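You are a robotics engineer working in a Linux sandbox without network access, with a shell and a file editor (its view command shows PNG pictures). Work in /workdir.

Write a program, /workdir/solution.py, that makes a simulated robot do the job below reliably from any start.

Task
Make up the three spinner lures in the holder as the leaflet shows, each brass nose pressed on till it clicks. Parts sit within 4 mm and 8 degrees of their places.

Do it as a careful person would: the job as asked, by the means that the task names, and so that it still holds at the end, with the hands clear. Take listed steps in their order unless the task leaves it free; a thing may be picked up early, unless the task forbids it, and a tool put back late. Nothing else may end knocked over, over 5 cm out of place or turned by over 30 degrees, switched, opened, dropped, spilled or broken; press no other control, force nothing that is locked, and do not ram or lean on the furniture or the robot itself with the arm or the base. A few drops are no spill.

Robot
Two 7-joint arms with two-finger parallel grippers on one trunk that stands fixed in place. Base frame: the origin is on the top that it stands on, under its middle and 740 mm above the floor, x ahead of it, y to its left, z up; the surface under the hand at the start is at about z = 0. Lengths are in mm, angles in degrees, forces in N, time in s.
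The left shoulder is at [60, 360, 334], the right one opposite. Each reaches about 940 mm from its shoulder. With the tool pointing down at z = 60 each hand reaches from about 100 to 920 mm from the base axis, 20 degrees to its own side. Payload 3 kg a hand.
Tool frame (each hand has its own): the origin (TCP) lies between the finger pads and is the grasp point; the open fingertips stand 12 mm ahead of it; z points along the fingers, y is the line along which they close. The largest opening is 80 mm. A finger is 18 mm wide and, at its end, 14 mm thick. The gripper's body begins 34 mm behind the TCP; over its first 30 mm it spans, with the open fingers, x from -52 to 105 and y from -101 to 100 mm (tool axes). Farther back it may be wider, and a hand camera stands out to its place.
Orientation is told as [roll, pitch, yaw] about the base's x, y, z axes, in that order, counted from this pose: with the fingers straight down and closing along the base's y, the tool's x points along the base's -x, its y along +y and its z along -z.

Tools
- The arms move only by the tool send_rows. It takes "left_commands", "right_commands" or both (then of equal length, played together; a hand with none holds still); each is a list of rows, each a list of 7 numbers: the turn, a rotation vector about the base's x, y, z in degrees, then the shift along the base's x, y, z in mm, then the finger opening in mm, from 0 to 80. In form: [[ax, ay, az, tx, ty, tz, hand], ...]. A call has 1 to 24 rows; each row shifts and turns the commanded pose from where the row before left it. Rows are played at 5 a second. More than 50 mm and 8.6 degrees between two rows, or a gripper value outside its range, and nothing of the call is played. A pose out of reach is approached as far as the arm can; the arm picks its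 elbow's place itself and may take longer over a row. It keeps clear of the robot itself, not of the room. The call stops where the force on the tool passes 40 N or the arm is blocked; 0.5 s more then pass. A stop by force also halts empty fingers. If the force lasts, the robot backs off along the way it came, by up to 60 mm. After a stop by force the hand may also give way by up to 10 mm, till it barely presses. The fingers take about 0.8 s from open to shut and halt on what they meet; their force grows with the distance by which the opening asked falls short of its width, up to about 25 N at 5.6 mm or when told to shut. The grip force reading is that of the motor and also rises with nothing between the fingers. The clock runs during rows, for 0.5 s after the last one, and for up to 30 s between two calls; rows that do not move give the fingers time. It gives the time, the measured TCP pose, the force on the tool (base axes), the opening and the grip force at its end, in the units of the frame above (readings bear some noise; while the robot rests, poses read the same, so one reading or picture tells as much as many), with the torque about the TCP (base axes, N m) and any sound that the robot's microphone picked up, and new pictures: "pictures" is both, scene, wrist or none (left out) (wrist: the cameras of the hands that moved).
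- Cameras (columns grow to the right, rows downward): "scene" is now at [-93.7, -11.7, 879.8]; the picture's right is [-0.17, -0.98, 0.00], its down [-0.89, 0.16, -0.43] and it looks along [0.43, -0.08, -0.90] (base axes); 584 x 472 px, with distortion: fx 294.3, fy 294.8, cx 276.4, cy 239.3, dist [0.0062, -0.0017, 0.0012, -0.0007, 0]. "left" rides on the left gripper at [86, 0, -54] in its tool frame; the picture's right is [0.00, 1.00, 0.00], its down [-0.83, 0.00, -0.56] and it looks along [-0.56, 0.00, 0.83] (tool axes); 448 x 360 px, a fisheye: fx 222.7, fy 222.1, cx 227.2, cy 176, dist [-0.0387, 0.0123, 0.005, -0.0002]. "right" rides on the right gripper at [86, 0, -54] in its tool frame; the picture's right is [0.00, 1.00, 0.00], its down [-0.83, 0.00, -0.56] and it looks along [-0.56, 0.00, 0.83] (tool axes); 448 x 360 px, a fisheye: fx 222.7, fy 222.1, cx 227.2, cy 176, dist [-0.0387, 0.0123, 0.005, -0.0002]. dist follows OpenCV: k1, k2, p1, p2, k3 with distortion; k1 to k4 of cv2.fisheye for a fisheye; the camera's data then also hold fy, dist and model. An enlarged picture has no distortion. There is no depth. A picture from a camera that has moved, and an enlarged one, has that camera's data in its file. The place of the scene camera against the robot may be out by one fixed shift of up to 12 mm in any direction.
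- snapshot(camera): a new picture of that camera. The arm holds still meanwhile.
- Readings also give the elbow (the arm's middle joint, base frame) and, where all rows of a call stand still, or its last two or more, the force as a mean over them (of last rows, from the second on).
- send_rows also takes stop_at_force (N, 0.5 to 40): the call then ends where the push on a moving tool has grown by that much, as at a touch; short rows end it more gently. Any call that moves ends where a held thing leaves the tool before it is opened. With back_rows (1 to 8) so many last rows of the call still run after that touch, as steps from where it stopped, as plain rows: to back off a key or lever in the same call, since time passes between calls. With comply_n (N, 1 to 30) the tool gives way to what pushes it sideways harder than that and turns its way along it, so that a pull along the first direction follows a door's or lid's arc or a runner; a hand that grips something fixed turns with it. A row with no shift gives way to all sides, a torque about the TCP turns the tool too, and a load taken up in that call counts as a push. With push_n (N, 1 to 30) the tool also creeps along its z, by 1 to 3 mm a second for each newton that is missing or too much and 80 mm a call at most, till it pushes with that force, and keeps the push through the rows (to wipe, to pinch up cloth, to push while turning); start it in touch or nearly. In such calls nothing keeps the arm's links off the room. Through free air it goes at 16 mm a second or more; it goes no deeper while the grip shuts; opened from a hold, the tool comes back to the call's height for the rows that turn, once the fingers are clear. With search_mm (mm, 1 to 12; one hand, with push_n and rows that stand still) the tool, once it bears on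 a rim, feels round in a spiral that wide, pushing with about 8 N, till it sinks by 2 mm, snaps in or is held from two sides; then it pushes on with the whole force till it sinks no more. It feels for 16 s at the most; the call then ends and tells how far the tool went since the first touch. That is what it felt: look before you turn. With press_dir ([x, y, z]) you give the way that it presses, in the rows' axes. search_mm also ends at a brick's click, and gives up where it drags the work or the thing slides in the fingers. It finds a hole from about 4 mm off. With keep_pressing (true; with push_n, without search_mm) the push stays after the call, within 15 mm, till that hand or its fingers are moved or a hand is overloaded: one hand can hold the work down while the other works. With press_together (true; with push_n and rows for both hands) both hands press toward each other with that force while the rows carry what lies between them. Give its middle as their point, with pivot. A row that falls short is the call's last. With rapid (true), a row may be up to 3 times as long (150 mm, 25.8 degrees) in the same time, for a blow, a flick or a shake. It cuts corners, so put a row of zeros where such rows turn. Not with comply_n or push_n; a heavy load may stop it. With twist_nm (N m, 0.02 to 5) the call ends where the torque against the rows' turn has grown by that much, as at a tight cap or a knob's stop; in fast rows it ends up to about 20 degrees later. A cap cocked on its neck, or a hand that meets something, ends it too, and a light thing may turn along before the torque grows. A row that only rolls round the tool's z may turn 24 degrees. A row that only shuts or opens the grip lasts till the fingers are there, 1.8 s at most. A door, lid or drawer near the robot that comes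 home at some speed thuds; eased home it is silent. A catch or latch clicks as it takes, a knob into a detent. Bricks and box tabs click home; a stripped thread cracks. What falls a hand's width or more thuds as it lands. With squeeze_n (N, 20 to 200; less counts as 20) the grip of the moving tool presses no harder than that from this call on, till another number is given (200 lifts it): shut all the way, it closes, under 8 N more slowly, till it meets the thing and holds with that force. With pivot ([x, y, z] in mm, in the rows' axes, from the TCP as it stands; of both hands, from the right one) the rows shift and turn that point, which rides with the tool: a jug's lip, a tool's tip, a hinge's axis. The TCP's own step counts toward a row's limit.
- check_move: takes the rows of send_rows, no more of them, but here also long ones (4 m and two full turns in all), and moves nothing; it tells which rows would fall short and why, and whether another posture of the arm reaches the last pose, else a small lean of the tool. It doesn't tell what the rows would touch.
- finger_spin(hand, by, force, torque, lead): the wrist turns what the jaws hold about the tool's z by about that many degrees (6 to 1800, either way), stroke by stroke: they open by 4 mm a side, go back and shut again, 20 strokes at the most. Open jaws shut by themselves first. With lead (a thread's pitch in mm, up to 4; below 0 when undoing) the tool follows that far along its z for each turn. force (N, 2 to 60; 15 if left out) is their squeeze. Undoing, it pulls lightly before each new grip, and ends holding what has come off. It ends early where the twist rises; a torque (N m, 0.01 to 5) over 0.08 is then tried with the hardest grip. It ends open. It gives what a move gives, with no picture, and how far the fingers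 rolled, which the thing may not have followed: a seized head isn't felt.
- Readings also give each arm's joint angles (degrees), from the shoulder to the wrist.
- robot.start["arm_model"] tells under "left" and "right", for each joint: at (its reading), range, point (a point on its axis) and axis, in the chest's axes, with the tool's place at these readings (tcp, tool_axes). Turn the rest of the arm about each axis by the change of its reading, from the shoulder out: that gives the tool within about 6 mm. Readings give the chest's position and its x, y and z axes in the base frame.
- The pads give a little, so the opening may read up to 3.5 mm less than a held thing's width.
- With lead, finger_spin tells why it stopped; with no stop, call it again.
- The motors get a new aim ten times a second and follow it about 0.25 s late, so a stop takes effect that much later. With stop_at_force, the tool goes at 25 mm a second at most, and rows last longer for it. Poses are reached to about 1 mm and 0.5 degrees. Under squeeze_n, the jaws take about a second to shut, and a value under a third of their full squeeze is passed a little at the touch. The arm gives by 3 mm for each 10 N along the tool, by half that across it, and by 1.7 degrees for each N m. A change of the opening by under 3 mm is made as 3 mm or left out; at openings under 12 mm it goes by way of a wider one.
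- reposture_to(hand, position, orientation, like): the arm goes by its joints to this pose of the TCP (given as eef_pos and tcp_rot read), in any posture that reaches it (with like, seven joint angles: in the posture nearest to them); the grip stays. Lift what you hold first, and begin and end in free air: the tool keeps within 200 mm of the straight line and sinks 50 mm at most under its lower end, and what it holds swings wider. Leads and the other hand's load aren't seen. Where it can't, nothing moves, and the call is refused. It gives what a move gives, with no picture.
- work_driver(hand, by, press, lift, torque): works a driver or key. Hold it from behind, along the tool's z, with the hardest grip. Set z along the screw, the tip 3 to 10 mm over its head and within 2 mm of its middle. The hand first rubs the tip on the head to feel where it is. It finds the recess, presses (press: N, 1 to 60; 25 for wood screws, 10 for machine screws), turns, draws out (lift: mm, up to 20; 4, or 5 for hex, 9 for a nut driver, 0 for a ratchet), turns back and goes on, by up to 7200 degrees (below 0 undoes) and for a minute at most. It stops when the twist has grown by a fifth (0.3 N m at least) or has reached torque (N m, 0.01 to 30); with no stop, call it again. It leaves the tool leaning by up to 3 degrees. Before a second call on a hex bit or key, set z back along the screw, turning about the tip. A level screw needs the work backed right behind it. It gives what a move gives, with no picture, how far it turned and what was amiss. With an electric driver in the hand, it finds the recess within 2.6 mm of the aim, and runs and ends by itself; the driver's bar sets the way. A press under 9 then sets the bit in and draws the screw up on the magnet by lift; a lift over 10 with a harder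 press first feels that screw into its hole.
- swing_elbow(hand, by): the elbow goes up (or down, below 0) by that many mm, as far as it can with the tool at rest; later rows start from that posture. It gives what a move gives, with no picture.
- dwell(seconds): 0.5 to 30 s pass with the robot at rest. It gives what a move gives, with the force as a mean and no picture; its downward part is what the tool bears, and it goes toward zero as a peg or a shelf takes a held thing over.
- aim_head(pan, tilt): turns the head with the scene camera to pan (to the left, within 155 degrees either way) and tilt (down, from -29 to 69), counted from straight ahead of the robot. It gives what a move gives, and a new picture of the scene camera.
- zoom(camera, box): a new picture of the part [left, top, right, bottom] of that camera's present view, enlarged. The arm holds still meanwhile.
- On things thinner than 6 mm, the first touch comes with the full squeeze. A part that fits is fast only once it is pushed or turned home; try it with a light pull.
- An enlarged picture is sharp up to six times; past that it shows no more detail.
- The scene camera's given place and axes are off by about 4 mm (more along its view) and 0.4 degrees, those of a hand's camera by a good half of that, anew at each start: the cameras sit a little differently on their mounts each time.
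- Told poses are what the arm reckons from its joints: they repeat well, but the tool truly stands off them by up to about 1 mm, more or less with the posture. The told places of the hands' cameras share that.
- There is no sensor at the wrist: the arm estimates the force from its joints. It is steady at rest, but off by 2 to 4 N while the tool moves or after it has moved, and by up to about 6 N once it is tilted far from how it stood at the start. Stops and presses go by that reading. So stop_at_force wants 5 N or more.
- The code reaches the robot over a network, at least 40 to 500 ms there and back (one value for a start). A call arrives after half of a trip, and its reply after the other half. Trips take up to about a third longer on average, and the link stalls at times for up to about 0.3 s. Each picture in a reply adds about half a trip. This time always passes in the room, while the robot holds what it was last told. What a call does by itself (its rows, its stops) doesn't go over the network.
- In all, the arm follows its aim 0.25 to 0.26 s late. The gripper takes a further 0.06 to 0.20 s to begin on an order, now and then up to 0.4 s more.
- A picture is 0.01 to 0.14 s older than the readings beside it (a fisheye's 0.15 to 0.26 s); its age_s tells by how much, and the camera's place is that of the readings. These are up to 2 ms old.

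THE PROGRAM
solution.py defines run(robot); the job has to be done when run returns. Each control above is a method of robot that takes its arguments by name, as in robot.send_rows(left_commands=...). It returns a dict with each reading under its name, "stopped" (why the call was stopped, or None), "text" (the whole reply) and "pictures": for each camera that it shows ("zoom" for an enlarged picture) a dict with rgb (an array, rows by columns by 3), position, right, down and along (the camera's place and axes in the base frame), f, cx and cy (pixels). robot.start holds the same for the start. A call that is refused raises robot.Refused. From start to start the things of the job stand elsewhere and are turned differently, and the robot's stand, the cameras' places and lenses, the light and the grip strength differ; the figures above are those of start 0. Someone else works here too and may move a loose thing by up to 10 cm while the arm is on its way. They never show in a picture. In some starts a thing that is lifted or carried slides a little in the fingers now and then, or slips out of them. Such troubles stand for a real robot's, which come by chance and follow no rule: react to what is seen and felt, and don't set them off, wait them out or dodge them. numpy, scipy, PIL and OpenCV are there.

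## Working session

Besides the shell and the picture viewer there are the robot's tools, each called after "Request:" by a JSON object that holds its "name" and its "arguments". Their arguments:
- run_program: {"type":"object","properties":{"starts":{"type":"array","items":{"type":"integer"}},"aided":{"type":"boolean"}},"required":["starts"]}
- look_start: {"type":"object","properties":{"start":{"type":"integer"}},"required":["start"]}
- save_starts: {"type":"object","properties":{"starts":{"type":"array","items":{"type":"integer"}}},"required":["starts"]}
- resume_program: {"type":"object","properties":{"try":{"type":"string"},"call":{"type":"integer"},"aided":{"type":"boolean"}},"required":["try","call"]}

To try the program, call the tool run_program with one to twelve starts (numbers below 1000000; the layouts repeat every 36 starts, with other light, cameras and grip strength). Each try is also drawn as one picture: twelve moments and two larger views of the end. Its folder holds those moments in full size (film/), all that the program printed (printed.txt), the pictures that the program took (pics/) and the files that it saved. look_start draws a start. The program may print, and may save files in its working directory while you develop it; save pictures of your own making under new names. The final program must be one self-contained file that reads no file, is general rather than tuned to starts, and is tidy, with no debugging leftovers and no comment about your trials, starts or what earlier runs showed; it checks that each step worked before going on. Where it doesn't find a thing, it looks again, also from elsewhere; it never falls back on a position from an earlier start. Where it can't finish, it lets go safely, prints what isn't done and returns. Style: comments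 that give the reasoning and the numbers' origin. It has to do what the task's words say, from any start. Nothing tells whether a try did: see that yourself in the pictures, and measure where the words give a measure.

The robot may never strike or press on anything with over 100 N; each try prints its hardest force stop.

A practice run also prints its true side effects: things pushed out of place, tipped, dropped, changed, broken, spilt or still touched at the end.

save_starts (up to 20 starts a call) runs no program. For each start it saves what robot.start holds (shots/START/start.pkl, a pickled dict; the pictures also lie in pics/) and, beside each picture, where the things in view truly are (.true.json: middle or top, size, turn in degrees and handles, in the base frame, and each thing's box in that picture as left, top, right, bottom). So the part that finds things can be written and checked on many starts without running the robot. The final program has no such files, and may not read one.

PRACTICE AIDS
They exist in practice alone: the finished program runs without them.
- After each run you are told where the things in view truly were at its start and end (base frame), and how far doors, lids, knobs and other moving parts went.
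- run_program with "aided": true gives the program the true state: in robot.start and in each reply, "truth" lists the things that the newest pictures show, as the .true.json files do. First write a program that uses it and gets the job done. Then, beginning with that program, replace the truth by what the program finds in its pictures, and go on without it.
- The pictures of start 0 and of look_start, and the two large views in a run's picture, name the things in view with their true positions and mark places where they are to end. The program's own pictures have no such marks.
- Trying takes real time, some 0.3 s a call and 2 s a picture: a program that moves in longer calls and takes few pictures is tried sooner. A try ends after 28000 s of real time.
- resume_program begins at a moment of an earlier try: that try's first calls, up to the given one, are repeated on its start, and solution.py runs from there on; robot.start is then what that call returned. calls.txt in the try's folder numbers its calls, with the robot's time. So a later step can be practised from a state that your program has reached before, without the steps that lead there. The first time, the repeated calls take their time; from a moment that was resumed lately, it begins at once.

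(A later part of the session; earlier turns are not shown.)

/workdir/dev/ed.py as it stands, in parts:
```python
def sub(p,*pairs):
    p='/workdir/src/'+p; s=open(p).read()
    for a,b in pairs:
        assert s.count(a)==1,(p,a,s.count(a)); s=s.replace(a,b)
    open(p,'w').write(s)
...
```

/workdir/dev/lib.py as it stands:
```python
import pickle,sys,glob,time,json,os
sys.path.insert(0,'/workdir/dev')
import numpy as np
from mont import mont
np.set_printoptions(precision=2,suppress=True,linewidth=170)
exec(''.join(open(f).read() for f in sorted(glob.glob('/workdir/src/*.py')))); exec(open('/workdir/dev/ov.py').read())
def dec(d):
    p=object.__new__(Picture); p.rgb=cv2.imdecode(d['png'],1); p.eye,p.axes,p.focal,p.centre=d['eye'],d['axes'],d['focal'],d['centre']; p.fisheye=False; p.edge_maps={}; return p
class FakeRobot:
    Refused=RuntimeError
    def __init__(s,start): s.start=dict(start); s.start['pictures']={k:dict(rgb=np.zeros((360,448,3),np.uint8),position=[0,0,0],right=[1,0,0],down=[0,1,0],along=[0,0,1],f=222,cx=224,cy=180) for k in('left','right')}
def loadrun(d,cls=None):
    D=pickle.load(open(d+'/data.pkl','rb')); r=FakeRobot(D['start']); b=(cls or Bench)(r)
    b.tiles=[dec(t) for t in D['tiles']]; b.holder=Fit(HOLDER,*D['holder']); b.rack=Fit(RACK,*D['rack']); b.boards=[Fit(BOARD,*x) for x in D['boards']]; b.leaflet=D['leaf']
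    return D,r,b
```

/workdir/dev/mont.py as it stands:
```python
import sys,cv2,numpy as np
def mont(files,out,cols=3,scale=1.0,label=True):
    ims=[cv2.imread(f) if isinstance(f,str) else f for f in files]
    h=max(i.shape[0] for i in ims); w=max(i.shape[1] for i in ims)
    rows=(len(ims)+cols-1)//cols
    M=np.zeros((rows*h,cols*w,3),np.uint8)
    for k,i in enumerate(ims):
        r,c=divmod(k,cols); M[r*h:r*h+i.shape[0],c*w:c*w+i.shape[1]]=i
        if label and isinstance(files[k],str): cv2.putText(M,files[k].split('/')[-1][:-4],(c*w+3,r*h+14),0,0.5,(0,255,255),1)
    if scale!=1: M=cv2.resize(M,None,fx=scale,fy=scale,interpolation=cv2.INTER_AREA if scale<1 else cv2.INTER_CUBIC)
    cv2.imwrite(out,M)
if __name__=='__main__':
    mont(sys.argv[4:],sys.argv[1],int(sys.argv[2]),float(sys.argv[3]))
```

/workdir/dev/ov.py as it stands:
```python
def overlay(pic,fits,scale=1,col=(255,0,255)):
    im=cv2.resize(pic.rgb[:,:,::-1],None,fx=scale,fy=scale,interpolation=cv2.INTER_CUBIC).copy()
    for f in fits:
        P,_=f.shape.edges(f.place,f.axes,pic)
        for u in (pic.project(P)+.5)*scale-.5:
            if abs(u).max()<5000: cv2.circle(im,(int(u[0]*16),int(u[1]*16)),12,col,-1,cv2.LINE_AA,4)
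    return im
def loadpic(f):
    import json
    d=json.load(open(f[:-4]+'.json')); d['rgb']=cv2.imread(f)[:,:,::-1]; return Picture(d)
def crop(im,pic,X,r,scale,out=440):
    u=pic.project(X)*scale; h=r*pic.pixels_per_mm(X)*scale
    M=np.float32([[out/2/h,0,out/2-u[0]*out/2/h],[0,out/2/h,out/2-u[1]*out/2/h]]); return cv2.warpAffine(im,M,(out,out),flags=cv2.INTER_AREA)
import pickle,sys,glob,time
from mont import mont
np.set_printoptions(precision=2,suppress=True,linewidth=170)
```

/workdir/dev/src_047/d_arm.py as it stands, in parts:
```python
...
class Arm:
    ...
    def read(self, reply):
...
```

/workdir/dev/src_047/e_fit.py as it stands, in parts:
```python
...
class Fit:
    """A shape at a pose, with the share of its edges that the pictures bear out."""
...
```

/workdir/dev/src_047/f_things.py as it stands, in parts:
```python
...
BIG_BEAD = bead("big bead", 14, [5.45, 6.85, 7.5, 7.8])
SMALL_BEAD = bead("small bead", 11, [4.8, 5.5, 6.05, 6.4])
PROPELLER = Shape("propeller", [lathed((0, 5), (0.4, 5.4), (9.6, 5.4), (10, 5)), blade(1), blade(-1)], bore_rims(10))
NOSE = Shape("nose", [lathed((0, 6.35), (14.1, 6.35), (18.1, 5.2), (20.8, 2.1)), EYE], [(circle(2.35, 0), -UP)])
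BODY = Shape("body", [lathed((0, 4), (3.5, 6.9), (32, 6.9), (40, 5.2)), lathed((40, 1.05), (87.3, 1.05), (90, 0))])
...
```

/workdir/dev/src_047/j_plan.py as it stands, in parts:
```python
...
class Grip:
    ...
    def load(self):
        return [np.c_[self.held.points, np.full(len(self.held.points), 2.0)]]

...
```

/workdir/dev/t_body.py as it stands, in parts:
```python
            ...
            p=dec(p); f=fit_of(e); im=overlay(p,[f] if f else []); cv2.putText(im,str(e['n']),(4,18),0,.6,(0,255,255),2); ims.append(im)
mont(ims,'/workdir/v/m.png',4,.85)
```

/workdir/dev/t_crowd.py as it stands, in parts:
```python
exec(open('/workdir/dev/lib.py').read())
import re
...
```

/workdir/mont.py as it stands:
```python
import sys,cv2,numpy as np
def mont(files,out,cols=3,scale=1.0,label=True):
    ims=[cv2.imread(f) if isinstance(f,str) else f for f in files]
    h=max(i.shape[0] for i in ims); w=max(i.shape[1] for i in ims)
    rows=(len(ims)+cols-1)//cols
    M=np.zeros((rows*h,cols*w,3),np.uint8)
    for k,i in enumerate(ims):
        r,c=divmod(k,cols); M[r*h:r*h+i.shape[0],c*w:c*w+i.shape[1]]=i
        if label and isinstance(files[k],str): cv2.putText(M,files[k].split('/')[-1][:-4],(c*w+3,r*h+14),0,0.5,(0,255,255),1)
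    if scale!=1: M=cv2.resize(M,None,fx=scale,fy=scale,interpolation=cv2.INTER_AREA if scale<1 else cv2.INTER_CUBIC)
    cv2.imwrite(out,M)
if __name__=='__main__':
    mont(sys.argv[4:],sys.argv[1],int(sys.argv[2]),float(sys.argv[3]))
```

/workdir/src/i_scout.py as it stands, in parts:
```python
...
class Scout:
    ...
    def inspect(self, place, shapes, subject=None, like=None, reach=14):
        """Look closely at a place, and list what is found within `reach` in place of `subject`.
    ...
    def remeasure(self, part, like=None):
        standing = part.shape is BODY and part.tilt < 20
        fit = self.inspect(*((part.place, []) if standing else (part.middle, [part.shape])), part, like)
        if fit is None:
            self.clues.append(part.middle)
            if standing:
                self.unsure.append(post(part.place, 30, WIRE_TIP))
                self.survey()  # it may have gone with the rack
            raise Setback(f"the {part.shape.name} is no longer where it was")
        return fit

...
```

View /workdir/runs/047_start368/film.png

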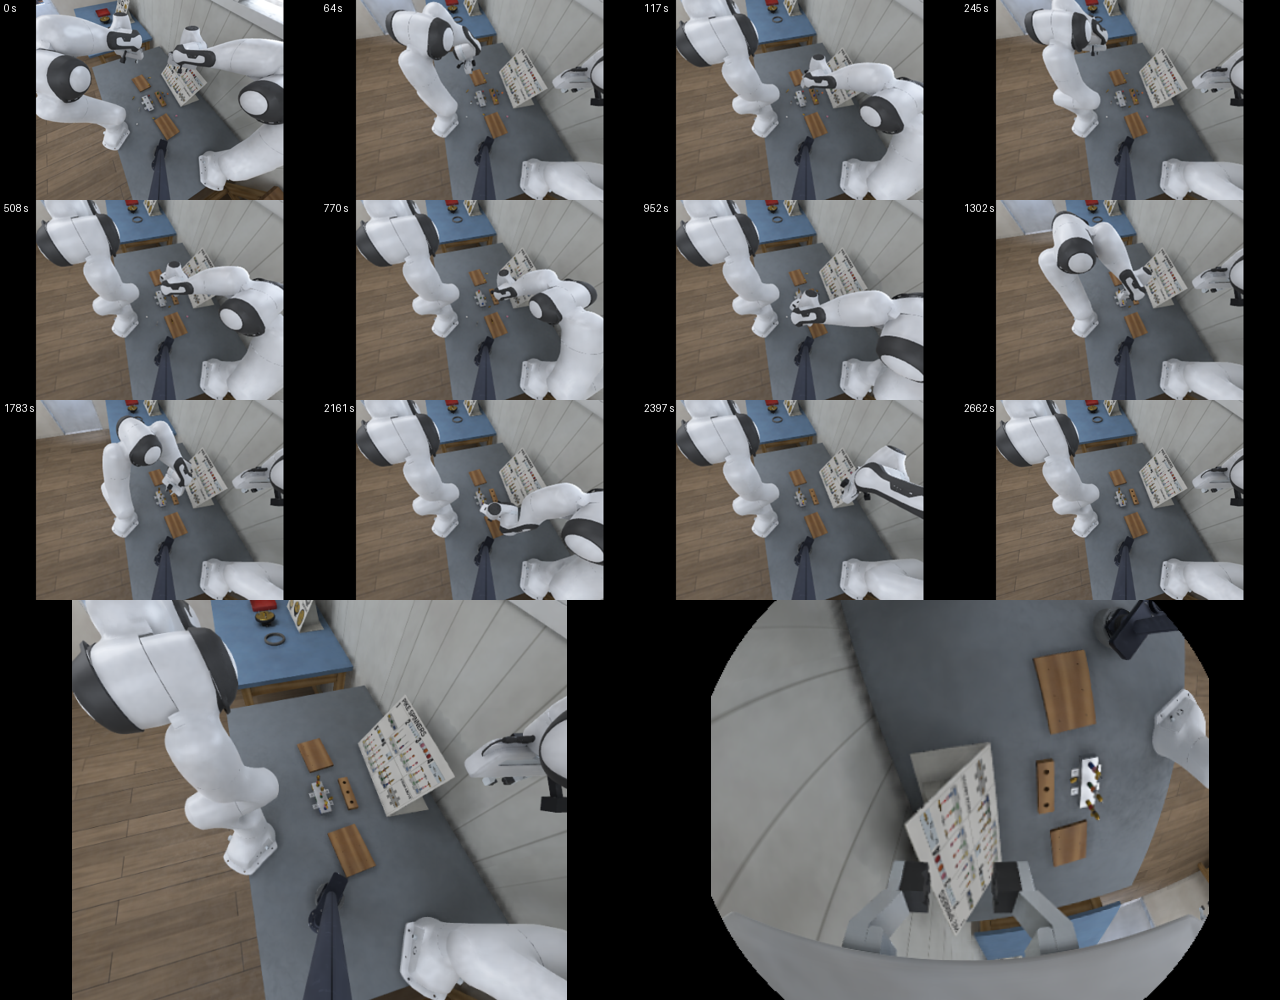

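```bash
cd /workdir; rm -f v/m.png; python - <<'E'
import sys
sys.argv=['x']
exec(open('/workdir/dev/lib.py').read())
SH={s.name:s for s in (BODY,BIG_BEAD,SMALL_BEAD,PROPELLER,NOSE)}
S=pickle.load(open('runs/047_start368/save.pkl','rb'))
ims=[]
for e in S:
    if e['kind']=='inspect' and e['n'] in (95,162,853,872,908):
        for p in e['pics']:
            p=dec(p); f=e['fit'] and Fit(SH[e['fit'][0]],e['fit'][1],e['fit'][2],e['fit'][3]); im=overlay(p,[f] if f else []); cv2.putText(im,'%d %s'%(e['n'],e['kind']),(4,18),0,.6,(0,255,255),2); ims.append(im)
mont(ims,'/workdir/v/m.png',4,.85)
E
sed -n 24,53p runs/047_start368/log.txt | cut -c1-220
```

```text
[152 284s]  shift? nose [232.94 126.62   6.35] later 92 Grip 2s
[152 284s]  shift? nose [232.94 126.62   6.35]  92 Grip 2s
[152 284s]  shift? nose [373.38 188.65   6.34] later 260 Grip 2s
[152 284s]  shift? nose [373.38 188.65   6.34]  240 Grip 2s
[152 284s] PRINT moving the brass nose to where there is more room
[162 316s]  inspect right nw [131. 397.] None 2s
[162 316s] PRINT the nose is no longer where it was
[163 320s] SWEEP 1
[170 330s]  inspect right nw [143. 310.] brass nose share 0.82 at [312.07 121.67   6.35] tilt 90.0 yaw 60 | ('brass nose', array([-0.26,  0.04,  0.35]), 89) 4s
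[170 330s]  shift? big bead [430.06 240.75   7.  ] later 29 Grip 2s
[170 330s]  shift? propeller [360.38 367.46   5.  ] later 60 Grip 2s
[170 330s]  shift? propeller [360.38 367.46   5.  ]  17 Grip 1s
[170 330s] PRINT moving the gold propeller to where there is more room
[179 353s]  inspect left nw [ -5. 515.] gold propeller share 0.85 at [360.77 368.44   0.  ] tilt 0.0 yaw -3 | ('gold propeller', array([0.77, 0.44, 0.  ]), 0) 2s
[179 353s]  shift? propeller [360.77 368.44   5.  ]  17 Grip 1s
[179 353s]  pick propeller 22.8 left cost 17 room 15.0 yaw -3 tilt 24 at [360.77 368.44  16.12] q [ -1.   9.  -0. 157.  -3.  38.  -2.]
[187 373s]   gap 10.5 held [-5.83  0.   14.59]
[192 386s]   let go at [212.   41.7  28.4] F [2.5 1.6 2.6] gap 10.5 tilt 24 part [212.47  42.17  12.7 ] tilt 0
[200 398s]  inspect left nw [120. 180.] gold propeller share 0.84 at [212.93  42.08  12.  ] tilt 0.0 yaw 45 | ('gold propeller', array([-0.07,  0.08,  0.  ]), 0) 2s
[200 398s]  shift? propeller [271.63 274.17   5.  ] later 102 Grip 3s
[200 398s]  shift? propeller [271.63 274.17   5.  ]  15 Grip 1s
[200 398s] PRINT moving the silver propeller to where there is more room
[213 429s]  inspect right nw [ -2. 386.] silver propeller share 0.79 at [271.31 274.2    0.  ] tilt 0.0 yaw -166 | ('silver propeller', array([0.31, 0.2 , 0.  ]), 0) 2s
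[213 429s]  shift? propeller [271.31 274.2    5.  ]  15 Grip 1s
[213 429s]  pick propeller 22.8 right cost 15 room 15.0 yaw 14 tilt 24 at [271.31 274.2   16.12] q [67. 51.  0. 82. 21. 64. 41.]
[221 449s]   gap 10.5 held [-7.    0.01 15.16]
[225 459s]   let go at [137.7 138.2  17. ] F [0.1 0.8 1.7] gap 10.5 tilt 24 part [137.93 138.24   0.3 ] tilt 0
[232 470s]  inspect right nw [ -0. 195.] silver propeller share 0.78 at [137.79 137.96   0.  ] tilt 0.0 yaw 15 | ('silver propeller', array([-0.21, -0.04,  0.  ]), 0) 2s
[232 470s]  shift? nose [321.11 116.53   6.35] later 98 Grip 2s
[232 470s]  shift? nose [321.11 116.53   6.35]  112 Grip 2s
```

View /workdir/v/m.png

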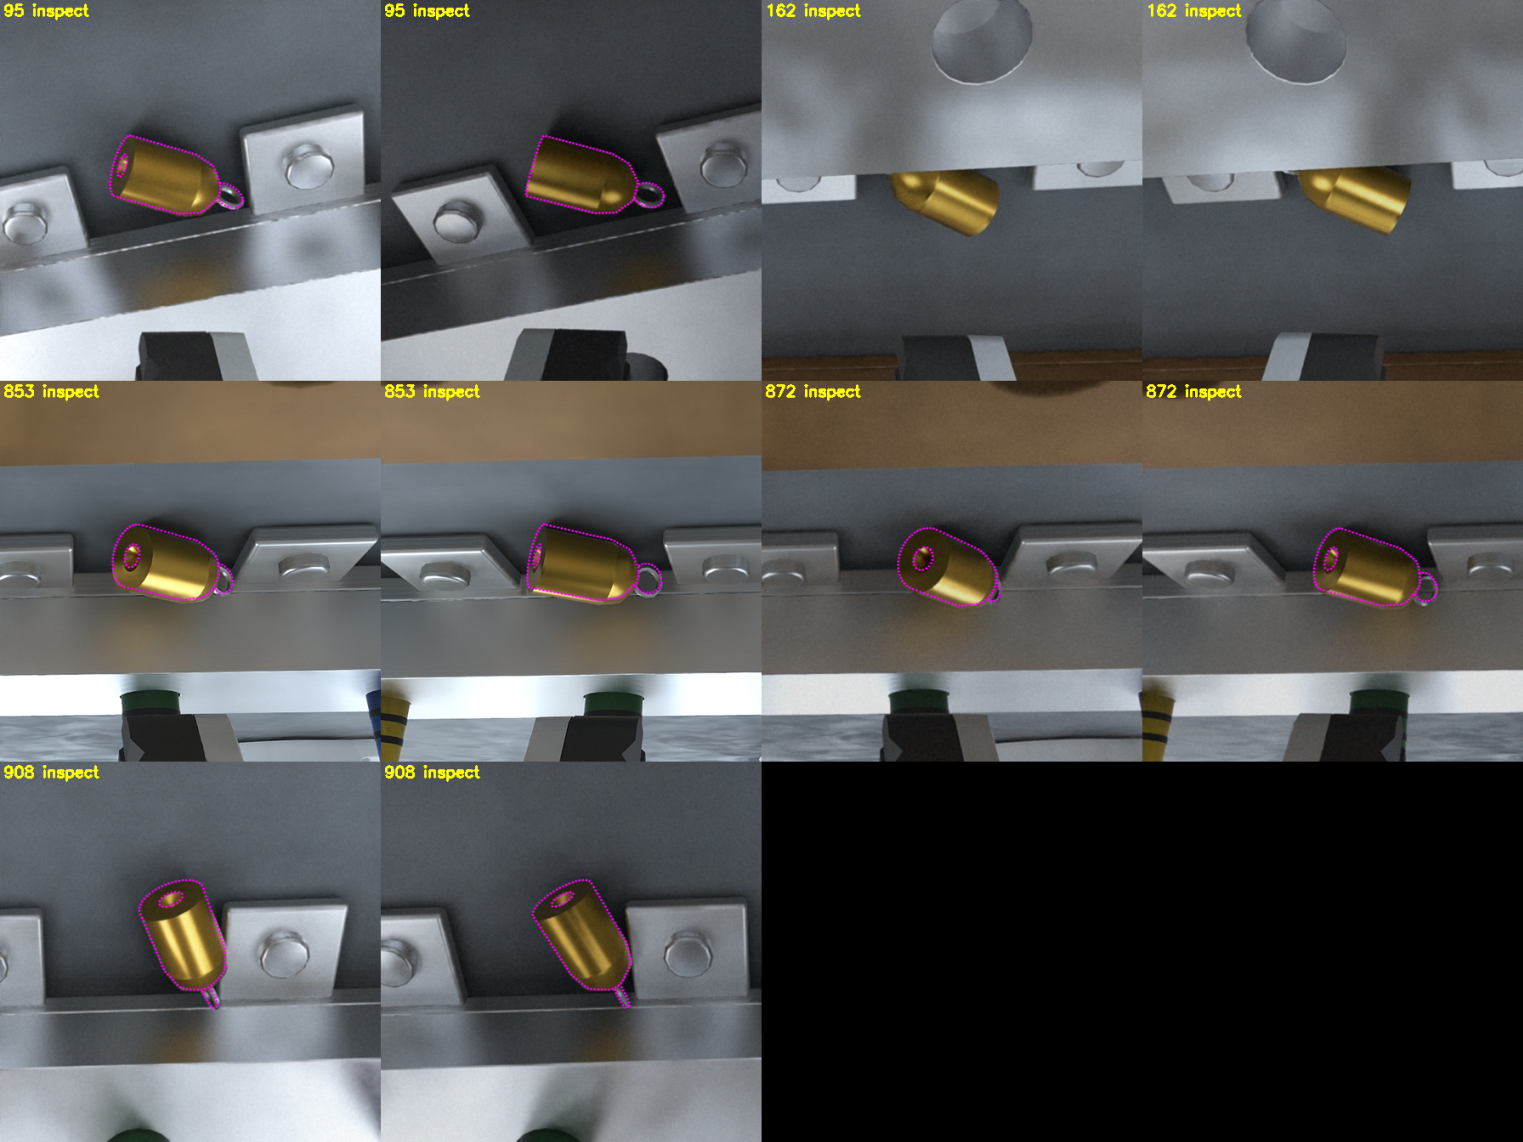

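```bash
cd /workdir; cat mk.sh; cat dev/sim.py | head -90; ls dev/*.py
```

```text
#!/bin/sh
cd /workdir; cat src/*.py "$@" > solution.py; python -m pyflakes solution.py 2>/dev/null; python -c "import ast;ast.parse(open('/workdir/solution.py').read())"
# kinematic stand-in for the robot: checks the planning on the shown layouts and on random ones
exec(open('/workdir/dev/lib.py').read())
import copy, builtins, traceback
W={**pickle.load(open('/workdir/dev/world0.pkl','rb')),**pickle.load(open('/workdir/dev/world1.pkl','rb'))}
DIRS=sorted(W,key=lambda s:s[-3:]); SH={s.name:s for s in SEAT}
try: LITE=pickle.load(open('/workdir/dev/lite.pkl','rb'))
except FileNotFoundError:
    LITE={}
    for d in DIRS:
        D=pickle.load(open('/workdir/'+d+'/data.pkl','rb')); LITE[d]=dict(start={k:v for k,v in D['start'].items() if k!='pictures'},leaf=D['leaf'])
    pickle.dump(LITE,open('/workdir/dev/lite.pkl','wb'))
VERB=int(os.environ.get('V',0))
def say(*a):
    if VERB: builtins.print('[%d]'%R.calls,*a,flush=True)
def print(*a):
    say('PRINT',*a)
    if 'in place' not in str(a[0]) and 'is done' not in str(a[0]): R.notes.append(str(a[0]))
def tinted(f,c): return replace(f,mismatch={k:0. if k==c else 30. for k in PALETTE[f.shape]},share=.9,length=50)
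class Sim(FakeRobot):
    def __init__(s,d,seed):
        super().__init__(LITE[d]['start']); s.d=d; s.calls=s.pics=s.picks=0; s.notes=[]; s.held=None; s.rng=np.random.default_rng(seed); s.seed=seed
        s.k={a:Kinematics(s.start,a) for a in('left','right')}; s.q={a:np.array(s.start[a+'_joint angles'],float) for a in s.k}; s.gap={a:80. for a in s.k}; s.on=[]; s.heard=None; s.worst=0
    def populate(s,job):
        b=job.bench; w=W[s.d]; b.leaflet=LITE[s.d]['leaf']
        b.holder,b.rack,*b.boards=[Fit(sh,*x) for sh,x in zip((HOLDER,RACK,BOARD,BOARD),w['big'])]; s.job=job
        parts=[Fit(SH[n],p,a) for n,p,a,m,_ in w['parts'] if s.seed==0 or n=='body']; s.parts=parts
        if os.environ.get('AT'):
            parts[:]=[p for p in parts if p.shape is not SMALL_BEAD]; parts.append(Fit(SMALL_BEAD,np.array([*eval(os.environ['AT']),0.]),np.eye(3)))
        if os.environ.get('MAST'):
            rng=s.rng; sh=[BIG_BEAD,SMALL_BEAD,PROPELLER,NOSE][rng.integers(4)]; parts[:]=[p for p in parts if p.shape is not sh]; b_=b
            while True:
                f=Fit(sh,rng.uniform(55,125)*heading(yaw_of(b.along)+rng.uniform(-70,70)),turn(rng.uniform(0,360)*UP)@turn([0,90*(sh is NOSE),0])); f=replace(f,place=f.place-f.points[:,2].min()*UP)
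                if min(beside(t,f.points).min() for t in b.obstacles() if not t.bottom)>1: parts.append(f); s.notes.append('MAST %s %s'%(sh.name,np.round(f.middle[:2]))); break
        for sh in SEAT:
            while sum(p.shape is sh for p in parts)<3: parts.append(s.scatter(sh))
            for p,c in zip([p for p in parts if p.shape is sh],s.rng.permutation(PALETTE[sh])): p.__dict__.update(tinted(p,c).__dict__)
    def scatter(s,sh,near=None,spread=100):
        b=s.job.bench
        while True:
            X=b.spot(s.rng.uniform(-65,310),s.rng.uniform(20,790)) if near is None else at_height(near+s.rng.uniform(-spread,spread,3),0)
            lying=sh in (NOSE,BODY) or s.rng.random()<(.04 if near is None else .5)
            f=Fit(sh,X,turn(s.rng.uniform(0,360)*UP)@turn([0,90*lying,0] if sh is not PROPELLER else [90*lying,0,0])); f=replace(f,place=f.place-f.points[:,2].min()*UP)
            things=b.obstacles()+[t for p in s.parts+s.on for t in footprints(p)]
            for bd in b.boards:
                if beside(b.outline(bd),f.points).max()<-2: f=replace(f,place=f.place+12*UP); things.remove(b.outline(bd))
            if min(beside(t,f.points).min()-(30 if t.top>120 else 0) for t in things)>(4 if near is None else 1) and level_distance(X,b.spot(-212,297))>155: return f
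    def reply(s):
        s.calls+=1; out={'stopped':None,'heard':s.heard}; s.heard=None
        for a,k in s.k.items():
            p,A,_,_=k.forward(s.q[a][None]); out.update({a+'_eef_pos':p[0],a+'_tcp_rot':Rotation.from_matrix(A[0]@FINGERS_DOWN).as_euler('xyz',degrees=True),a+'_joint angles':s.q[a],a+'_contact_force':np.zeros(3),a+'_finger_gap':s.gap[a]})
        if s.calls>2500: raise SystemExit
        return out
    def check(s,a,qs,what):
        if s.job.bench.holder is None or not s.job.scout.lures: return
        p,A,_,_=s.k[a].forward(qs); things=s.job.bench.obstacles()+[t for f in s.parts+s.on if what=='travel' or level_distance(f.middle,p[-1])>45 and level_distance(f.middle,p[0])>45 for t in footprints(f)]
        c=clearance(things,*hand_balls(p,A,s.gap[a])).min()
        if c<-1.5: s.notes.append('HIT %s %.0f at call %d'%(what,c,s.calls)); say(s.notes[-1])
    def reposture_to(s,hand,position,orientation,like):
        s.check(hand,np.linspace(s.q[hand],like,5),'travel'); s.q[hand]=np.array(like); s.slip(hand); return s.reply()
    def slip(s,a):
        if s.held and s.rng.random()<SLIP:
            p=s.k[a].forward(s.q[a][None])[0][0]
            if 1: f=s.scatter(s.held.shape,p,60); s.parts.append(tinted(f,s.held.colour)); s.held=None; s.gap[a]=0; s.notes.append('slip')
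    def send_rows(s,stop_at_force=None,**kw):
        (key,rows),=kw.items(); a=key[:-9]; rows=np.array(rows); k=s.k[a]; (p,),(A,),_,_=k.forward(s.q[a][None]); q0=s.q[a]
        if np.abs(rows[:,:6]).max()>0:
            for r in rows: p=p+r[3:6]; A=turn(r[:3])@A
            q,_=k.refine(p[None],A[None],q0[None]); s.q[a]=q[0]; s.check(a,np.linspace(q0,q[0],4),'rows')
            if s.held and s.held.shape is NOSE and abs(s.held.carried(p,A).place[2]-82)<1.5: s.heard='snap'
        o=rows[-1,6]
        if o==0 and s.gap[a]>0 and not s.held:
            f=min(s.parts,key=lambda f:level_distance(f.middle,p),default=None); s.gap[a]=0
            if f and s.want and f.shape is s.want.held.shape and np.linalg.norm(f.seen_from(p,A).middle-s.want.held.middle)<4: s.parts.remove(f); s.held=replace(s.want.held,mismatch=f.mismatch); s.gap[a]=s.want.width-.4; s.picks+=1
        elif o>0:
            s.gap[a]=o
            if s.held:
                f=s.held.carried(p,A); s.held=None; l=[l for l in s.job.scout.lures if level_distance(l.hole,f.place)<3]
                if l: s.on.append(replace(f,place=at_height(l[0].hole,SEAT[f.shape])))
                else:
                    s.parts.append(landed(f,s.job.bench.ground(f.middle)))
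        return s.reply()
def look(s,place,reach): R.calls+=1; R.pics+=1; return None
Arm.look=look
def set_up(s):
    R.populate(R.job); b=s.bench
    for a in s.arms: R.q[a.side]=a.home.copy(); R.gap[a.side]=30.; a.read(R.reply()); a.aim,a.aim_axes,a.opening=a.place,a.axes,30.; a.mount=np.array([86,0,-54.]),np.eye(3)
    s.unsure=[block(b.rack.place,yaw_of(b.rack.axes[:,0]),104,0,96,20)]
    s.lures=[Lure(k,b.holder.place+b.holder.axes@[(k-1)*60,0,24]) for k in range(3)]; R.calls+=60
Scout.set_up=set_up; Scout.correct_head=lambda s:None; Bench.photograph=lambda s:None; Bench.map=lambda s:None; Bench.uncorrected=lambda s,p:p
Bench.blobs=lambda s,p,st:[(.5,at_height(f.middle,8)) for f in R.parts if not(f.shape is BODY and f.tilt<20)]
dev/bay.py
dev/cam.py
dev/col.py
dev/col2.py
dev/col3.py
dev/d1.py
dev/d2.py
dev/data.py
dev/draw.py
dev/ed.py
dev/ent.py
dev/f1.py
dev/hook.py
dev/lib.py
dev/mastmap.py
dev/mont.py
dev/near.py
dev/off.py
dev/ov.py
dev/pad.py
dev/pat.py
dev/reach.py
dev/s1.py
dev/s2.py
dev/sim.py
dev/st.py
dev/sv.py
dev/t1.py
dev/t10.py
dev/t11.py
dev/t12.py
dev/t2.py
dev/t20.py
dev/t21.py
dev/t3.py
dev/t337.py
dev/t360.py
dev/t373.py
dev/t4.py
dev/t5.py
dev/t6.py
dev/t7.py
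dev/t8.py
dev/t9.py
dev/t_body.py
dev/t_body2.py
dev/t_crowd.py
dev/t_gate.py
dev/t_gate2.py
dev/t_gate3.py
dev/t_lay.py
dev/t_mast.py
dev/t_mis.py
dev/t_patch.py
dev/t_patch2.py
dev/t_rise.py
dev/t_wall.py
dev/x_bay.py
dev/x_drag.py
dev/x_drop.py
dev/x_drop2.py
dev/x_mast.py
dev/x_wrist.py
```

```bash
cd /workdir; cat dev/x_drag.py; echo ------; cat dev/x_bay.py; echo ------; cat dev/bay.py; ls -la dev/x_*.py; grep -l "DRAG" runs/*/log.txt | tail; grep -h -A3 "DRAG" runs/*/log.txt | cut -c1-260 | head -60
```

```text
def _run(robot):
    job = Job(robot); sc = job.scout; sc.set_up(); sc.unsure = [block(sc.bench.rack.place, yaw_of(sc.bench.rack.axes[:, 0]), 104, 0, 96, 10)]
    for at, shape, trials in (((233, 124, 7), NOSE, [(0, 0, -6, 1.7, 20), (180, 0, -6, 3.5, 20), (0, 90, -10, 1.7, 30), (180, 90, -10, 3.5, 30), (0, 0, 4.5, 1.7, 6), (180, 0, 6.5, 3.5, 4), (0, 90, 9.5, 2.5, 6), (90, 0, 0, 1.7, 15), (270, 0, 0, 3.5, 15)]),
                              ((314, -48, 7), BIG_BEAD, [(0, 0, 4, 1.7, 25), (180, 0, 4, 3.5, 25)])):
        part = sc.inspect(np.array(at, float), [shape])
        if shape is NOSE:
            sc.inspect(np.array((143, 238, 7.)), [SMALL_BEAD]); job.next_steps = lambda *a: []; job.spots = lambda *a: [np.array([180., 175, 0])]
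            g = [g for a in sc.arms for g in takings(a, part, sc.obstacles(a, [part]), True, [0, 12, -12])][0]; job.carry_out(part, g); part = sc.remeasure(sc.parts[-1]); log(desc(part))
        for d, side, ahead, pre, length in trials:
            roll = unit(np.cross(UP, part.axes[:, 2])) if shape is NOSE else heading(0)
            way = turn(d * UP) @ roll; crown = at_height(part.middle, part.points[:, 2].max())
            axes = [tool_axes(yaw_of(way) + side + k) for k in (0, 180)]; place = crown + ahead * way + 11 * UP
            try: pose = sc.go([p for a in sc.arms for p in a.rate(sc.obstacles(a, [part]), [place] * 2, axes, 0, LIFT)]); arm = pose.arm
            except Setback: builtins.print('skip'); continue
            arm.set_fingers(0); job.come_down(replace(pose, place=pose.place + 4 * UP))
            hit = not arm.move(pose.place - 2.5 * UP, step=1, touch=5.5); z = arm.place[2]
            arm.move(arm.aim - pre * UP, loaded=True); arm.move(arm.aim + length * way, step=3, touch=15, loaded=True); F = arm.force; z2 = arm.place[2]
            arm.move(arm.aim + LIFT * UP, step=5)
            new = sc.inspect(part.middle + length / 2 * way, [shape], part, reach=20)
            builtins.print(shape.name, (d, side, ahead, pre, length), hit, 'z', z, z2, 'F', F @ way, F[2], 'moved', (new.middle - part.middle) @ np.c_[way, np.cross(UP, way)], 'tilt %.0f' % new.tilt); part = new
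    sc.park()
------

def _run(robot):
    job = Job(robot); sc = job.scout; sc.set_up(); b = sc.bench; H = b.holder; rng = np.random.default_rng(SEED)
    sc.take_stock(); part = min((p for p in sc.parts if p.shape is NOSE), key=lambda p: level_distance(p.middle, H.place)); job.next_steps = lambda *a: []
    for k in range(N):
        while True:
            X = H.place + H.axes @ [rng.uniform(-8, 8), rng.choice([-1, 1]) * rng.uniform(32, 41), 0]
            f = Fit(NOSE, X, H.axes @ turn((rng.uniform(20, 70) + 90 * rng.integers(4)) * UP) @ turn([0, 90, 0])); f = replace(f, place=f.place + at_height(X - f.middle, -f.points[:, 2].min()))
            if all(beside(t, f.points[f.points[:, 2] < t.top]).min(initial=9) > 1 for t in b.obstacles()) and any(np.isfinite(p.cost) for a in sc.arms[:1] for p in a.rate(sc.obstacles(a), [at_height(f.middle, 38.5)] * 2, [tool_axes(yaw_of(f.axes[:, 2]) + k) for k in (0, 180)], 20, LIFT, shifts=[(x, 0, 0) for x in (-8, 0, 8)])): break
        if part.tilt < 45: builtins.print('standing'); break
        g = sorted((g for a in sc.arms[:1] for g in takings(a, part, sc.obstacles(a, [part]), True, [0]) if g.width < 13), key=lambda g: g.pose.price)[0]
        job.pick(part, g); arm = job.arm
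        axes = [tool_axes(yaw_of(f.axes[:, 2]) + k) for k in (0, 180)]; places = [at_height(f.middle - a @ job.grip.held.middle, 38.5) for a in axes]
        pose = sc.go(arm.rate(sc.obstacles(arm), places, axes, 20, LIFT), job.grip.load); arm.move(pose.place, step=5); job.grip.opening = 20; job.let_go(90)
        part = sc.inspect(f.middle, [NOSE], reach=25); out = []
        for j in range(7):
            if part is None: out.append('LOST'); break
            h = part.seen_from(H.place, H.axes)
            if beside(b.outline(H), part.middle) > 45: out.append('OUT'); break
            price, plan = job.way_to_shift(part, sc.arms)
            out.append('%s dir %.0f t%.0f: %.0f %s' % (np.round(h.middle[:2]), yaw_of(h.axes[:, 2]) % 360, part.tilt, price, plan and (('roll' if plan.from_above else 'shove') + ' %.0f r%.1f' % (np.linalg.norm(plan.shift), plan.pose.room) if isinstance(plan, Shove) else 'grip w%.0f own %.0f tilt %.0f r%.1f' % (plan.width, plan.cost, plan.tilt, plan.pose.room))))
            if plan is None: break
            job.set_downs = None; s = job.attempt(job.shift, part, plan)
            if s: out.append(str(s))
            part = sc.parts[-1]
            if s:
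                part = sc.inspect(h.carried(H.place, H.axes).middle, [NOSE], part if part.shape is NOSE and level_distance(part.middle, H.place) < 70 else None, reach=30)
                if part is None: sc.search(sc.missing); part = sc.parts[-1]
        builtins.print(STATE['n'], ' -> '.join(out))
        if out[-1] != 'OUT': break
    sc.park()
_sd = set_downs
def set_downs(grip): return [o for o in _sd(grip) if o[2] >= AGAIN] or _sd(grip)
SEED, N, NOSE_AT = 2, 10, (233, 124, 7)
CAP = 1500
------
exec(open('/workdir/dev/reach.py').read().rsplit("if __name__",1)[0])
job=setup(int(sys.argv[1]),0); sc=job.scout; H=job.bench.holder; rng=np.random.default_rng(1); b=job.bench
for k in range(int(sys.argv[2])):
    while True:
        X=H.place+H.axes@[rng.uniform(-70,70),rng.choice([-1,1])*rng.uniform(28,42),0] if k%3==2 else H.place+H.axes@[rng.uniform(-12,12),rng.choice([-1,1])*rng.uniform(28,42),0]
        f=Fit(NOSE,X,turn(rng.uniform(0,360)*UP)@turn([0,90,0])); f=replace(f,place=f.place+at_height(X-f.middle,-f.points[:,2].min()))
        if all(beside(t,f.points[f.points[:,2]<t.top]).min(initial=9)>.3 for t in b.obstacles()): break
    out=[]
    for j in range(5):
        h=f.seen_from(H.place,H.axes); t=time.process_time(); price,plan=job.way_to_shift(f,sc.arms)
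        out.append('%s dir %.0f: %.0f %s'%(np.round(h.middle[:2]),yaw_of(h.axes[:,2])%180,price,plan and (('roll' if plan.from_above else 'shove')+' %.0f r%.1f'%(np.linalg.norm(plan.shift),plan.pose.room) if isinstance(plan,Shove) else 'grip w%.0f own %.0f tilt %.0f r%.1f'%(plan.width,plan.cost,plan.tilt,plan.pose.room))))
        if not isinstance(plan,Shove): break
        f=replace(f,place=f.place+plan.shift)
    builtins.print(' -> '.join(out),'%.1fs'%(time.process_time()-t),flush=True)
-rw-r--r-- 1 agent agent 2914 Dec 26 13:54 dev/x_bay.py
-rw-r--r-- 1 agent agent 2171 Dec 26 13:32 dev/x_drag.py
-rw-r--r-- 1 agent agent 1258 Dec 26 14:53 dev/x_drop.py
-rw-r--r-- 1 agent agent 1193 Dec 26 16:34 dev/x_drop2.py
-rw-r--r-- 1 agent agent 1063 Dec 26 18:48 dev/x_mast.py
-rw-r--r-- 1 agent agent 1888 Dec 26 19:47 dev/x_wrist.py
runs/022_start194/log.txt
runs/022_start197/log.txt
runs/027_start224/log.txt
runs/030_start220/log.txt
runs/031_start220/log.txt
runs/032_start307/log.txt
runs/034_start253/log.txt
runs/036_start256/log.txt
runs/036_start257/log.txt
runs/044_start343/log.txt
[438 726s]  choose False ('DRAG', 'left cost 50 room 8.1 yaw -15 tilt 45 at [108.02  -3.78  24.85] q [ 69.  19.   0. 142.  42.  58.  18.]') 2s
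[443 733s]  inspect left nw [73. 77.] gold propeller share 0.82 at [105.86  -2.88   0.  ] tilt 0.0 yaw -134 | ('gold propeller', array([ 0.86, -0.88,  0.  ]), 0) 2s
[443 733s]  choose False ('DRAG', 'left cost 50 room 8.4 yaw -15 tilt 45 at [107.81  -3.53  24.85] q [ 69.  19.   0. 142.  42.  58.  18.]') 1s
[443 733s]  drag gold propeller share 0.82 at [105.86  -2.88   0.  ] tilt 0.0 yaw -134 | ('gold propeller', array([ 0.86, -0.88,  0.  ]), 0) by [22.  82.1  0. ] left cost 50 room 8.4 yaw -15 tilt 45 at [107.81  -3.53  24.85] q [ 69.  19.   0. 142.  42.  58.  1
[449 746s]    stopped: stopped in row 10 (left hand): the force on the tool changed by as much as was asked; the  [('left', [108.4, -3.3, 24.9], [1.1, 1.4, 2.3])]
[450 748s]     loaded aim [108.4  -3.3  23.7] at [108.3  -3.3  24.8] F [0.3 2.3 5.2] gap 0.0
--
[489 813s]  choose False ('DRAG', 'left cost 11 room 15.0 yaw -120 tilt 0 at [ 125.69 -197.82   22.  ] q [ 83.  29.  -0. 124.   0.  27. -37.]') 3s
[496 827s]  inspect left nw [-51. 229.] gold propeller share 0.85 at [ 125.98 -197.67    0.  ] tilt 0.0 yaw 6 | ('gold propeller', array([-1.02,  0.33,  0.  ]), 0) 2s
[496 827s]  choose False ('DRAG', 'left cost 11 room 15.0 yaw -120 tilt 0 at [ 126.12 -197.65   22.  ] q [ 83.  29.  -0. 124.   0.  27. -37.]') 2s
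[496 827s]  drag gold propeller share 0.85 at [ 125.98 -197.67    0.  ] tilt 0.0 yaw 6 | ('gold propeller', array([-1.02,  0.33,  0.  ]), 0) by [14.24 53.13  0.  ] left cost 11 room 15.0 yaw -120 tilt 0 at [ 126.12 -197.65   22.  ] q [ 83.  29.  -0. 124.   0. 
[502 840s]    stopped: stopped in row 9 (left hand): the force on the tool changed by as much as was asked; the c [('left', [126.5, -198.0, 22.5], [0.2, -0.7, 0.5])]
[503 841s]     loaded aim [ 126.5 -198.    21.3] at [ 126.5 -198.1   22.5] F [0.1 0.  2.7] gap 0.0
--
[485 774s]  choose False ('DRAG', 'left cost 37 room 9.2 yaw -180 tilt -24 at [113.04 -38.68  24.62] q [  79.   14.   -0.  148.   47.   33. -145.]') 1s
[485 774s]  drag gold propeller share 0.89 at [116.35 -38.81   0.  ] tilt 0.0 yaw 78 | ('gold propeller', array([0.35, 0.19, 0.  ]), 0) by [55.  0.  0.] left cost 37 room 9.2 yaw -180 tilt -24 at [113.04 -38.68  24.62] q [  79.   14.   -0.  148.   47.   33. -1
[491 786s]    stopped: stopped in row 8 (left hand): the force on the tool changed by as much as was asked; the c [('left', [113.1, -38.8, 25.2], [0.5, 0.2, 0.7])]
[492 787s]     loaded aim [113.1 -38.8  24. ] at [113.1 -38.9  25.1] F [0.  0.9 3.6] gap 0.0
--
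[639 1030s]  choose False ('DRAG', 'left cost 45 room 5.3 yaw -180 tilt -24 at [109.12 -37.2   24.62] q [  79.   14.   -0.  148.   48.   33. -145.]') 1s
[639 1030s]  drag gold propeller share 0.82 at [112.42 -37.33   0.  ] tilt 0.0 yaw 72 | ('gold propeller', array([ 0.42, -0.33,  0.  ]), 0) by [55.  0.  0.] left cost 45 room 5.3 yaw -180 tilt -24 at [109.12 -37.2   24.62] q [  79.   14.   -0.  148.   48.   33
[645 1044s]    stopped: stopped in row 9 (left hand): the force on the tool changed by as much as was asked; the c [('left', [110.6, -36.8, 25.0], [1.5, 1.2, 2.5])]
[646 1045s]     loaded aim [110.6 -36.8  23.8] at [110.6 -36.8  24.9] F [0.9 1.7 5.2] gap 0.0
--
[672 1089s]  choose False ('DRAG', 'right cost 57 room 3.9 yaw -180 tilt -24 at [107.67 -37.29  24.62] q [  78.    6.   -0.  160.   53.   30. -152.]') 2s
[683 1111s]  inspect right nw [ 52. 105.] gold propeller share 0.80 at [111.87 -37.37   0.  ] tilt 0.0 yaw 71 | ('gold propeller', array([ 0.87, -0.37,  0.  ]), 0) 3s
[683 1111s]  choose False ('DRAG', 'right cost 52 room 4.8 yaw -180 tilt -24 at [108.57 -37.24  24.62] q [  78.    6.   -0.  160.   53.   30. -152.]') 1s
[683 1111s]  drag gold propeller share 0.80 at [111.87 -37.37   0.  ] tilt 0.0 yaw 71 | ('gold propeller', array([ 0.87, -0.37,  0.  ]), 0) by [55.  0.  0.] right cost 52 room 4.8 yaw -180 tilt -24 at [108.57 -37.24  24.62] q [  78.    6.   -0.  160.   53.   3
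[689 1125s]    stopped: stopped in row 9 (right hand): the force on the tool changed by as much as was asked; the  [('right', [108.0, -37.5, 25.1], [0.3, -1.3, 0.2])]
[690 1126s]     loaded aim [108.  -37.5  23.9] at [108.  -37.5  25. ] F [-0.2 -1.7  3. ] gap 0.0
--
[712 1163s]  choose False ('DRAG', 'left cost 54 room 3.5 yaw -195 tilt -24 at [112.79 -35.66  24.62] q [  78.   15.   -0.  146.   37.   37. -150.]') 2s
[719 1181s]  inspect left nw [ 56. 108.] gold propeller share 0.80 at [116.29 -36.84   0.  ] tilt 0.0 yaw 72 | ('gold propeller', array([0.29, 0.16, 0.  ]), 0) 2s
[719 1181s]  choose False ('DRAG', 'left cost 51 room 3.9 yaw -195 tilt -24 at [113.11 -35.84  24.62] q [  78.   15.   -0.  146.   37.   37. -150.]') 1s
[719 1181s]  drag gold propeller share 0.80 at [116.29 -36.84   0.  ] tilt 0.0 yaw 72 | ('gold propeller', array([0.29, 0.16, 0.  ]), 0) by [55.  0.  0.] left cost 51 room 3.9 yaw -195 tilt -24 at [113.11 -35.84  24.62] q [  78.   15.   -0.  146.   37.   37. -
[725 1193s]    stopped: stopped in row 7 (left hand): the force on the tool changed by as much as was asked; the c [('left', [113.7, -35.4, 25.4], [-0.4, 0.9, 2.0])]
[726 1194s]     loaded aim [113.7 -35.4  24.2] at [113.7 -35.5  25.3] F [-0.7  1.7  4.4] gap 0.0
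--
[742 1220s]  choose False ('DRAG', 'right cost 60 room 3.7 yaw -195 tilt -24 at [113.   -35.68  24.62] q [  79.    6.   -0.  161.   66.   26. -149.]') 2s
[753 1242s]  inspect right nw [ 56. 108.] gold propeller share 0.81 at [116.68 -37.49   0.  ] tilt 0.0 yaw 70 | ('gold propeller', array([ 0.68, -0.49,  0.  ]), 0) 3s
[753 1242s]  choose False ('DRAG', 'right cost 55 room 4.5 yaw -195 tilt -24 at [113.5  -36.49  24.62] q [  79.    6.   -0.  161.   66.   26. -149.]') 1s
[753 1242s]  drag gold propeller share 0.81 at [116.68 -37.49   0.  ] tilt 0.0 yaw 70 | ('gold propeller', array([ 0.68, -0.49,  0.  ]), 0) by [55.  0.  0.] right cost 55 room 4.5 yaw -195 tilt -24 at [113.5  -36.49  24.62] q [  79.    6.   -0.  161.   66.   2
[759 1255s]    stopped: stopped in row 8 (right hand): the force on the tool changed by as much as was asked; the  [('right', [113.3, -36.1, 24.9], [0.5, -0.4, 2.0])]
[760 1256s]     loaded aim [113.3 -36.1  23.7] at [113.3 -36.   24.8] F [ 0.  -0.8  5.2] gap 0.0
--
[782 1291s]  choose False ('DRAG', 'left cost 47 room 4.6 yaw -195 tilt -24 at [114.49 -34.44  24.62] q [  78.   15.   -0.  146.   37.   37. -151.]') 2s
[787 1302s]  inspect left nw [ 58. 108.] gold propeller share 0.81 at [117.69 -35.52   0.  ] tilt 0.0 yaw 70 | ('gold propeller', array([-0.31,  0.48,  0.  ]), 0) 3s
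[787 1302s]  choose False ('DRAG', 'left cost 47 room 4.6 yaw -195 tilt -24 at [114.51 -34.53  24.62] q [  78.   15.   -0.  146.   37.   37. -151.]') 1s
[787 1302s]  drag gold propeller share 0.81 at [117.69 -35.52   0.  ] tilt 0.0 yaw 70 | ('gold propeller', array([-0.31,  0.48,  0.  ]), 0) by [55.  0.  0.] left cost 47 room 4.6 yaw -195 tilt -24 at [114.51 -34.53  24.62] q [  78.   15.   -0.  146.   37.   37
[794 1319s]    stopped: stopped in row 9 (left hand): the force on the tool changed by as much as was asked; the c [('left', [116.1, -34.2, 25.0], [2.3, 1.0, 1.0])]
[795 1320s]     loaded aim [116.1 -34.2  23.8] at [116.1 -34.2  24.9] F [1.7 1.6 3.5] gap 0.0
--
[159 279s]  shove brass nose share 0.81 at [384.99 191.06   6.35] tilt 90.0 yaw 102 | ('brass nose', array([ 0.83,  0.37, -0.65]), 90) by [ 4.24 -4.24  0.  ] stroke [ 5.24 -9.15  0.  ] DRAG right cost 105 room 11.4 yaw -45 tilt 0 at [376.92 186.86  23.7 ] q [ 
[164 292s]    stopped: stopped in row 6 (right hand): the force on the tool changed by as much as was asked; the  [('right', [376.9, 187.3, 26.0], [-0.1, -1.3, 2.8])]
[165 293s]     loaded aim [376.9 187.3  24.3] at [377.  187.6  25.5] F [-0.6 -1.9  5.3] gap 0.0
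[166 295s]     loaded aim [382.14 178.15  24.3 ] at [381.8 177.8  25.3] F [-1.6 -1.9  5. ] gap 0.0
--
[163 287s]  shove brass nose share 0.69 at [333.08 249.89   6.34] tilt 90.0 yaw 123 | ('brass nose', array([ 0.78, -0.36,  0.34]), 89) by [-1.62  2.53 -0.  ] stroke [-3.24  5.05 -0.  ] DRAG right cost 98 room 3.3 yaw -147 tilt 0 at [318.27 251.68  23.67] q [  
[169 303s]    stopped: stopped in row 7 (right hand): the force on the tool changed by as much as was asked; the  [('right', [318.0, 252.2, 25.3], [-0.2, -0.2, 1.0])]
[170 305s]     loaded aim [318.  252.2  23.6] at [318.1 252.2  25.3] F [-1.4 -0.1  4.8] gap 0.0
```

```bash
cd /workdir; python - <<'E'
exec(open('/workdir/dev/ed.py').read())
sub('i_scout.py',("""        fit = self.inspect(*((part.place, []) if standing else (part.middle, [part.shape])), part, like)
        if fit is None:
""","""        fit = self.inspect(*((part.place, []) if standing else (part.middle, [part.shape])), part, like)
        if fit is None and not standing:
            fit = self.inspect(part.middle, [part.shape])  # the first view may have left it half hidden
        if fit is None:
"""))
E
./mk.sh dev/hook.py; cp -r src dev/src_048
```

```text
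(no output)
```

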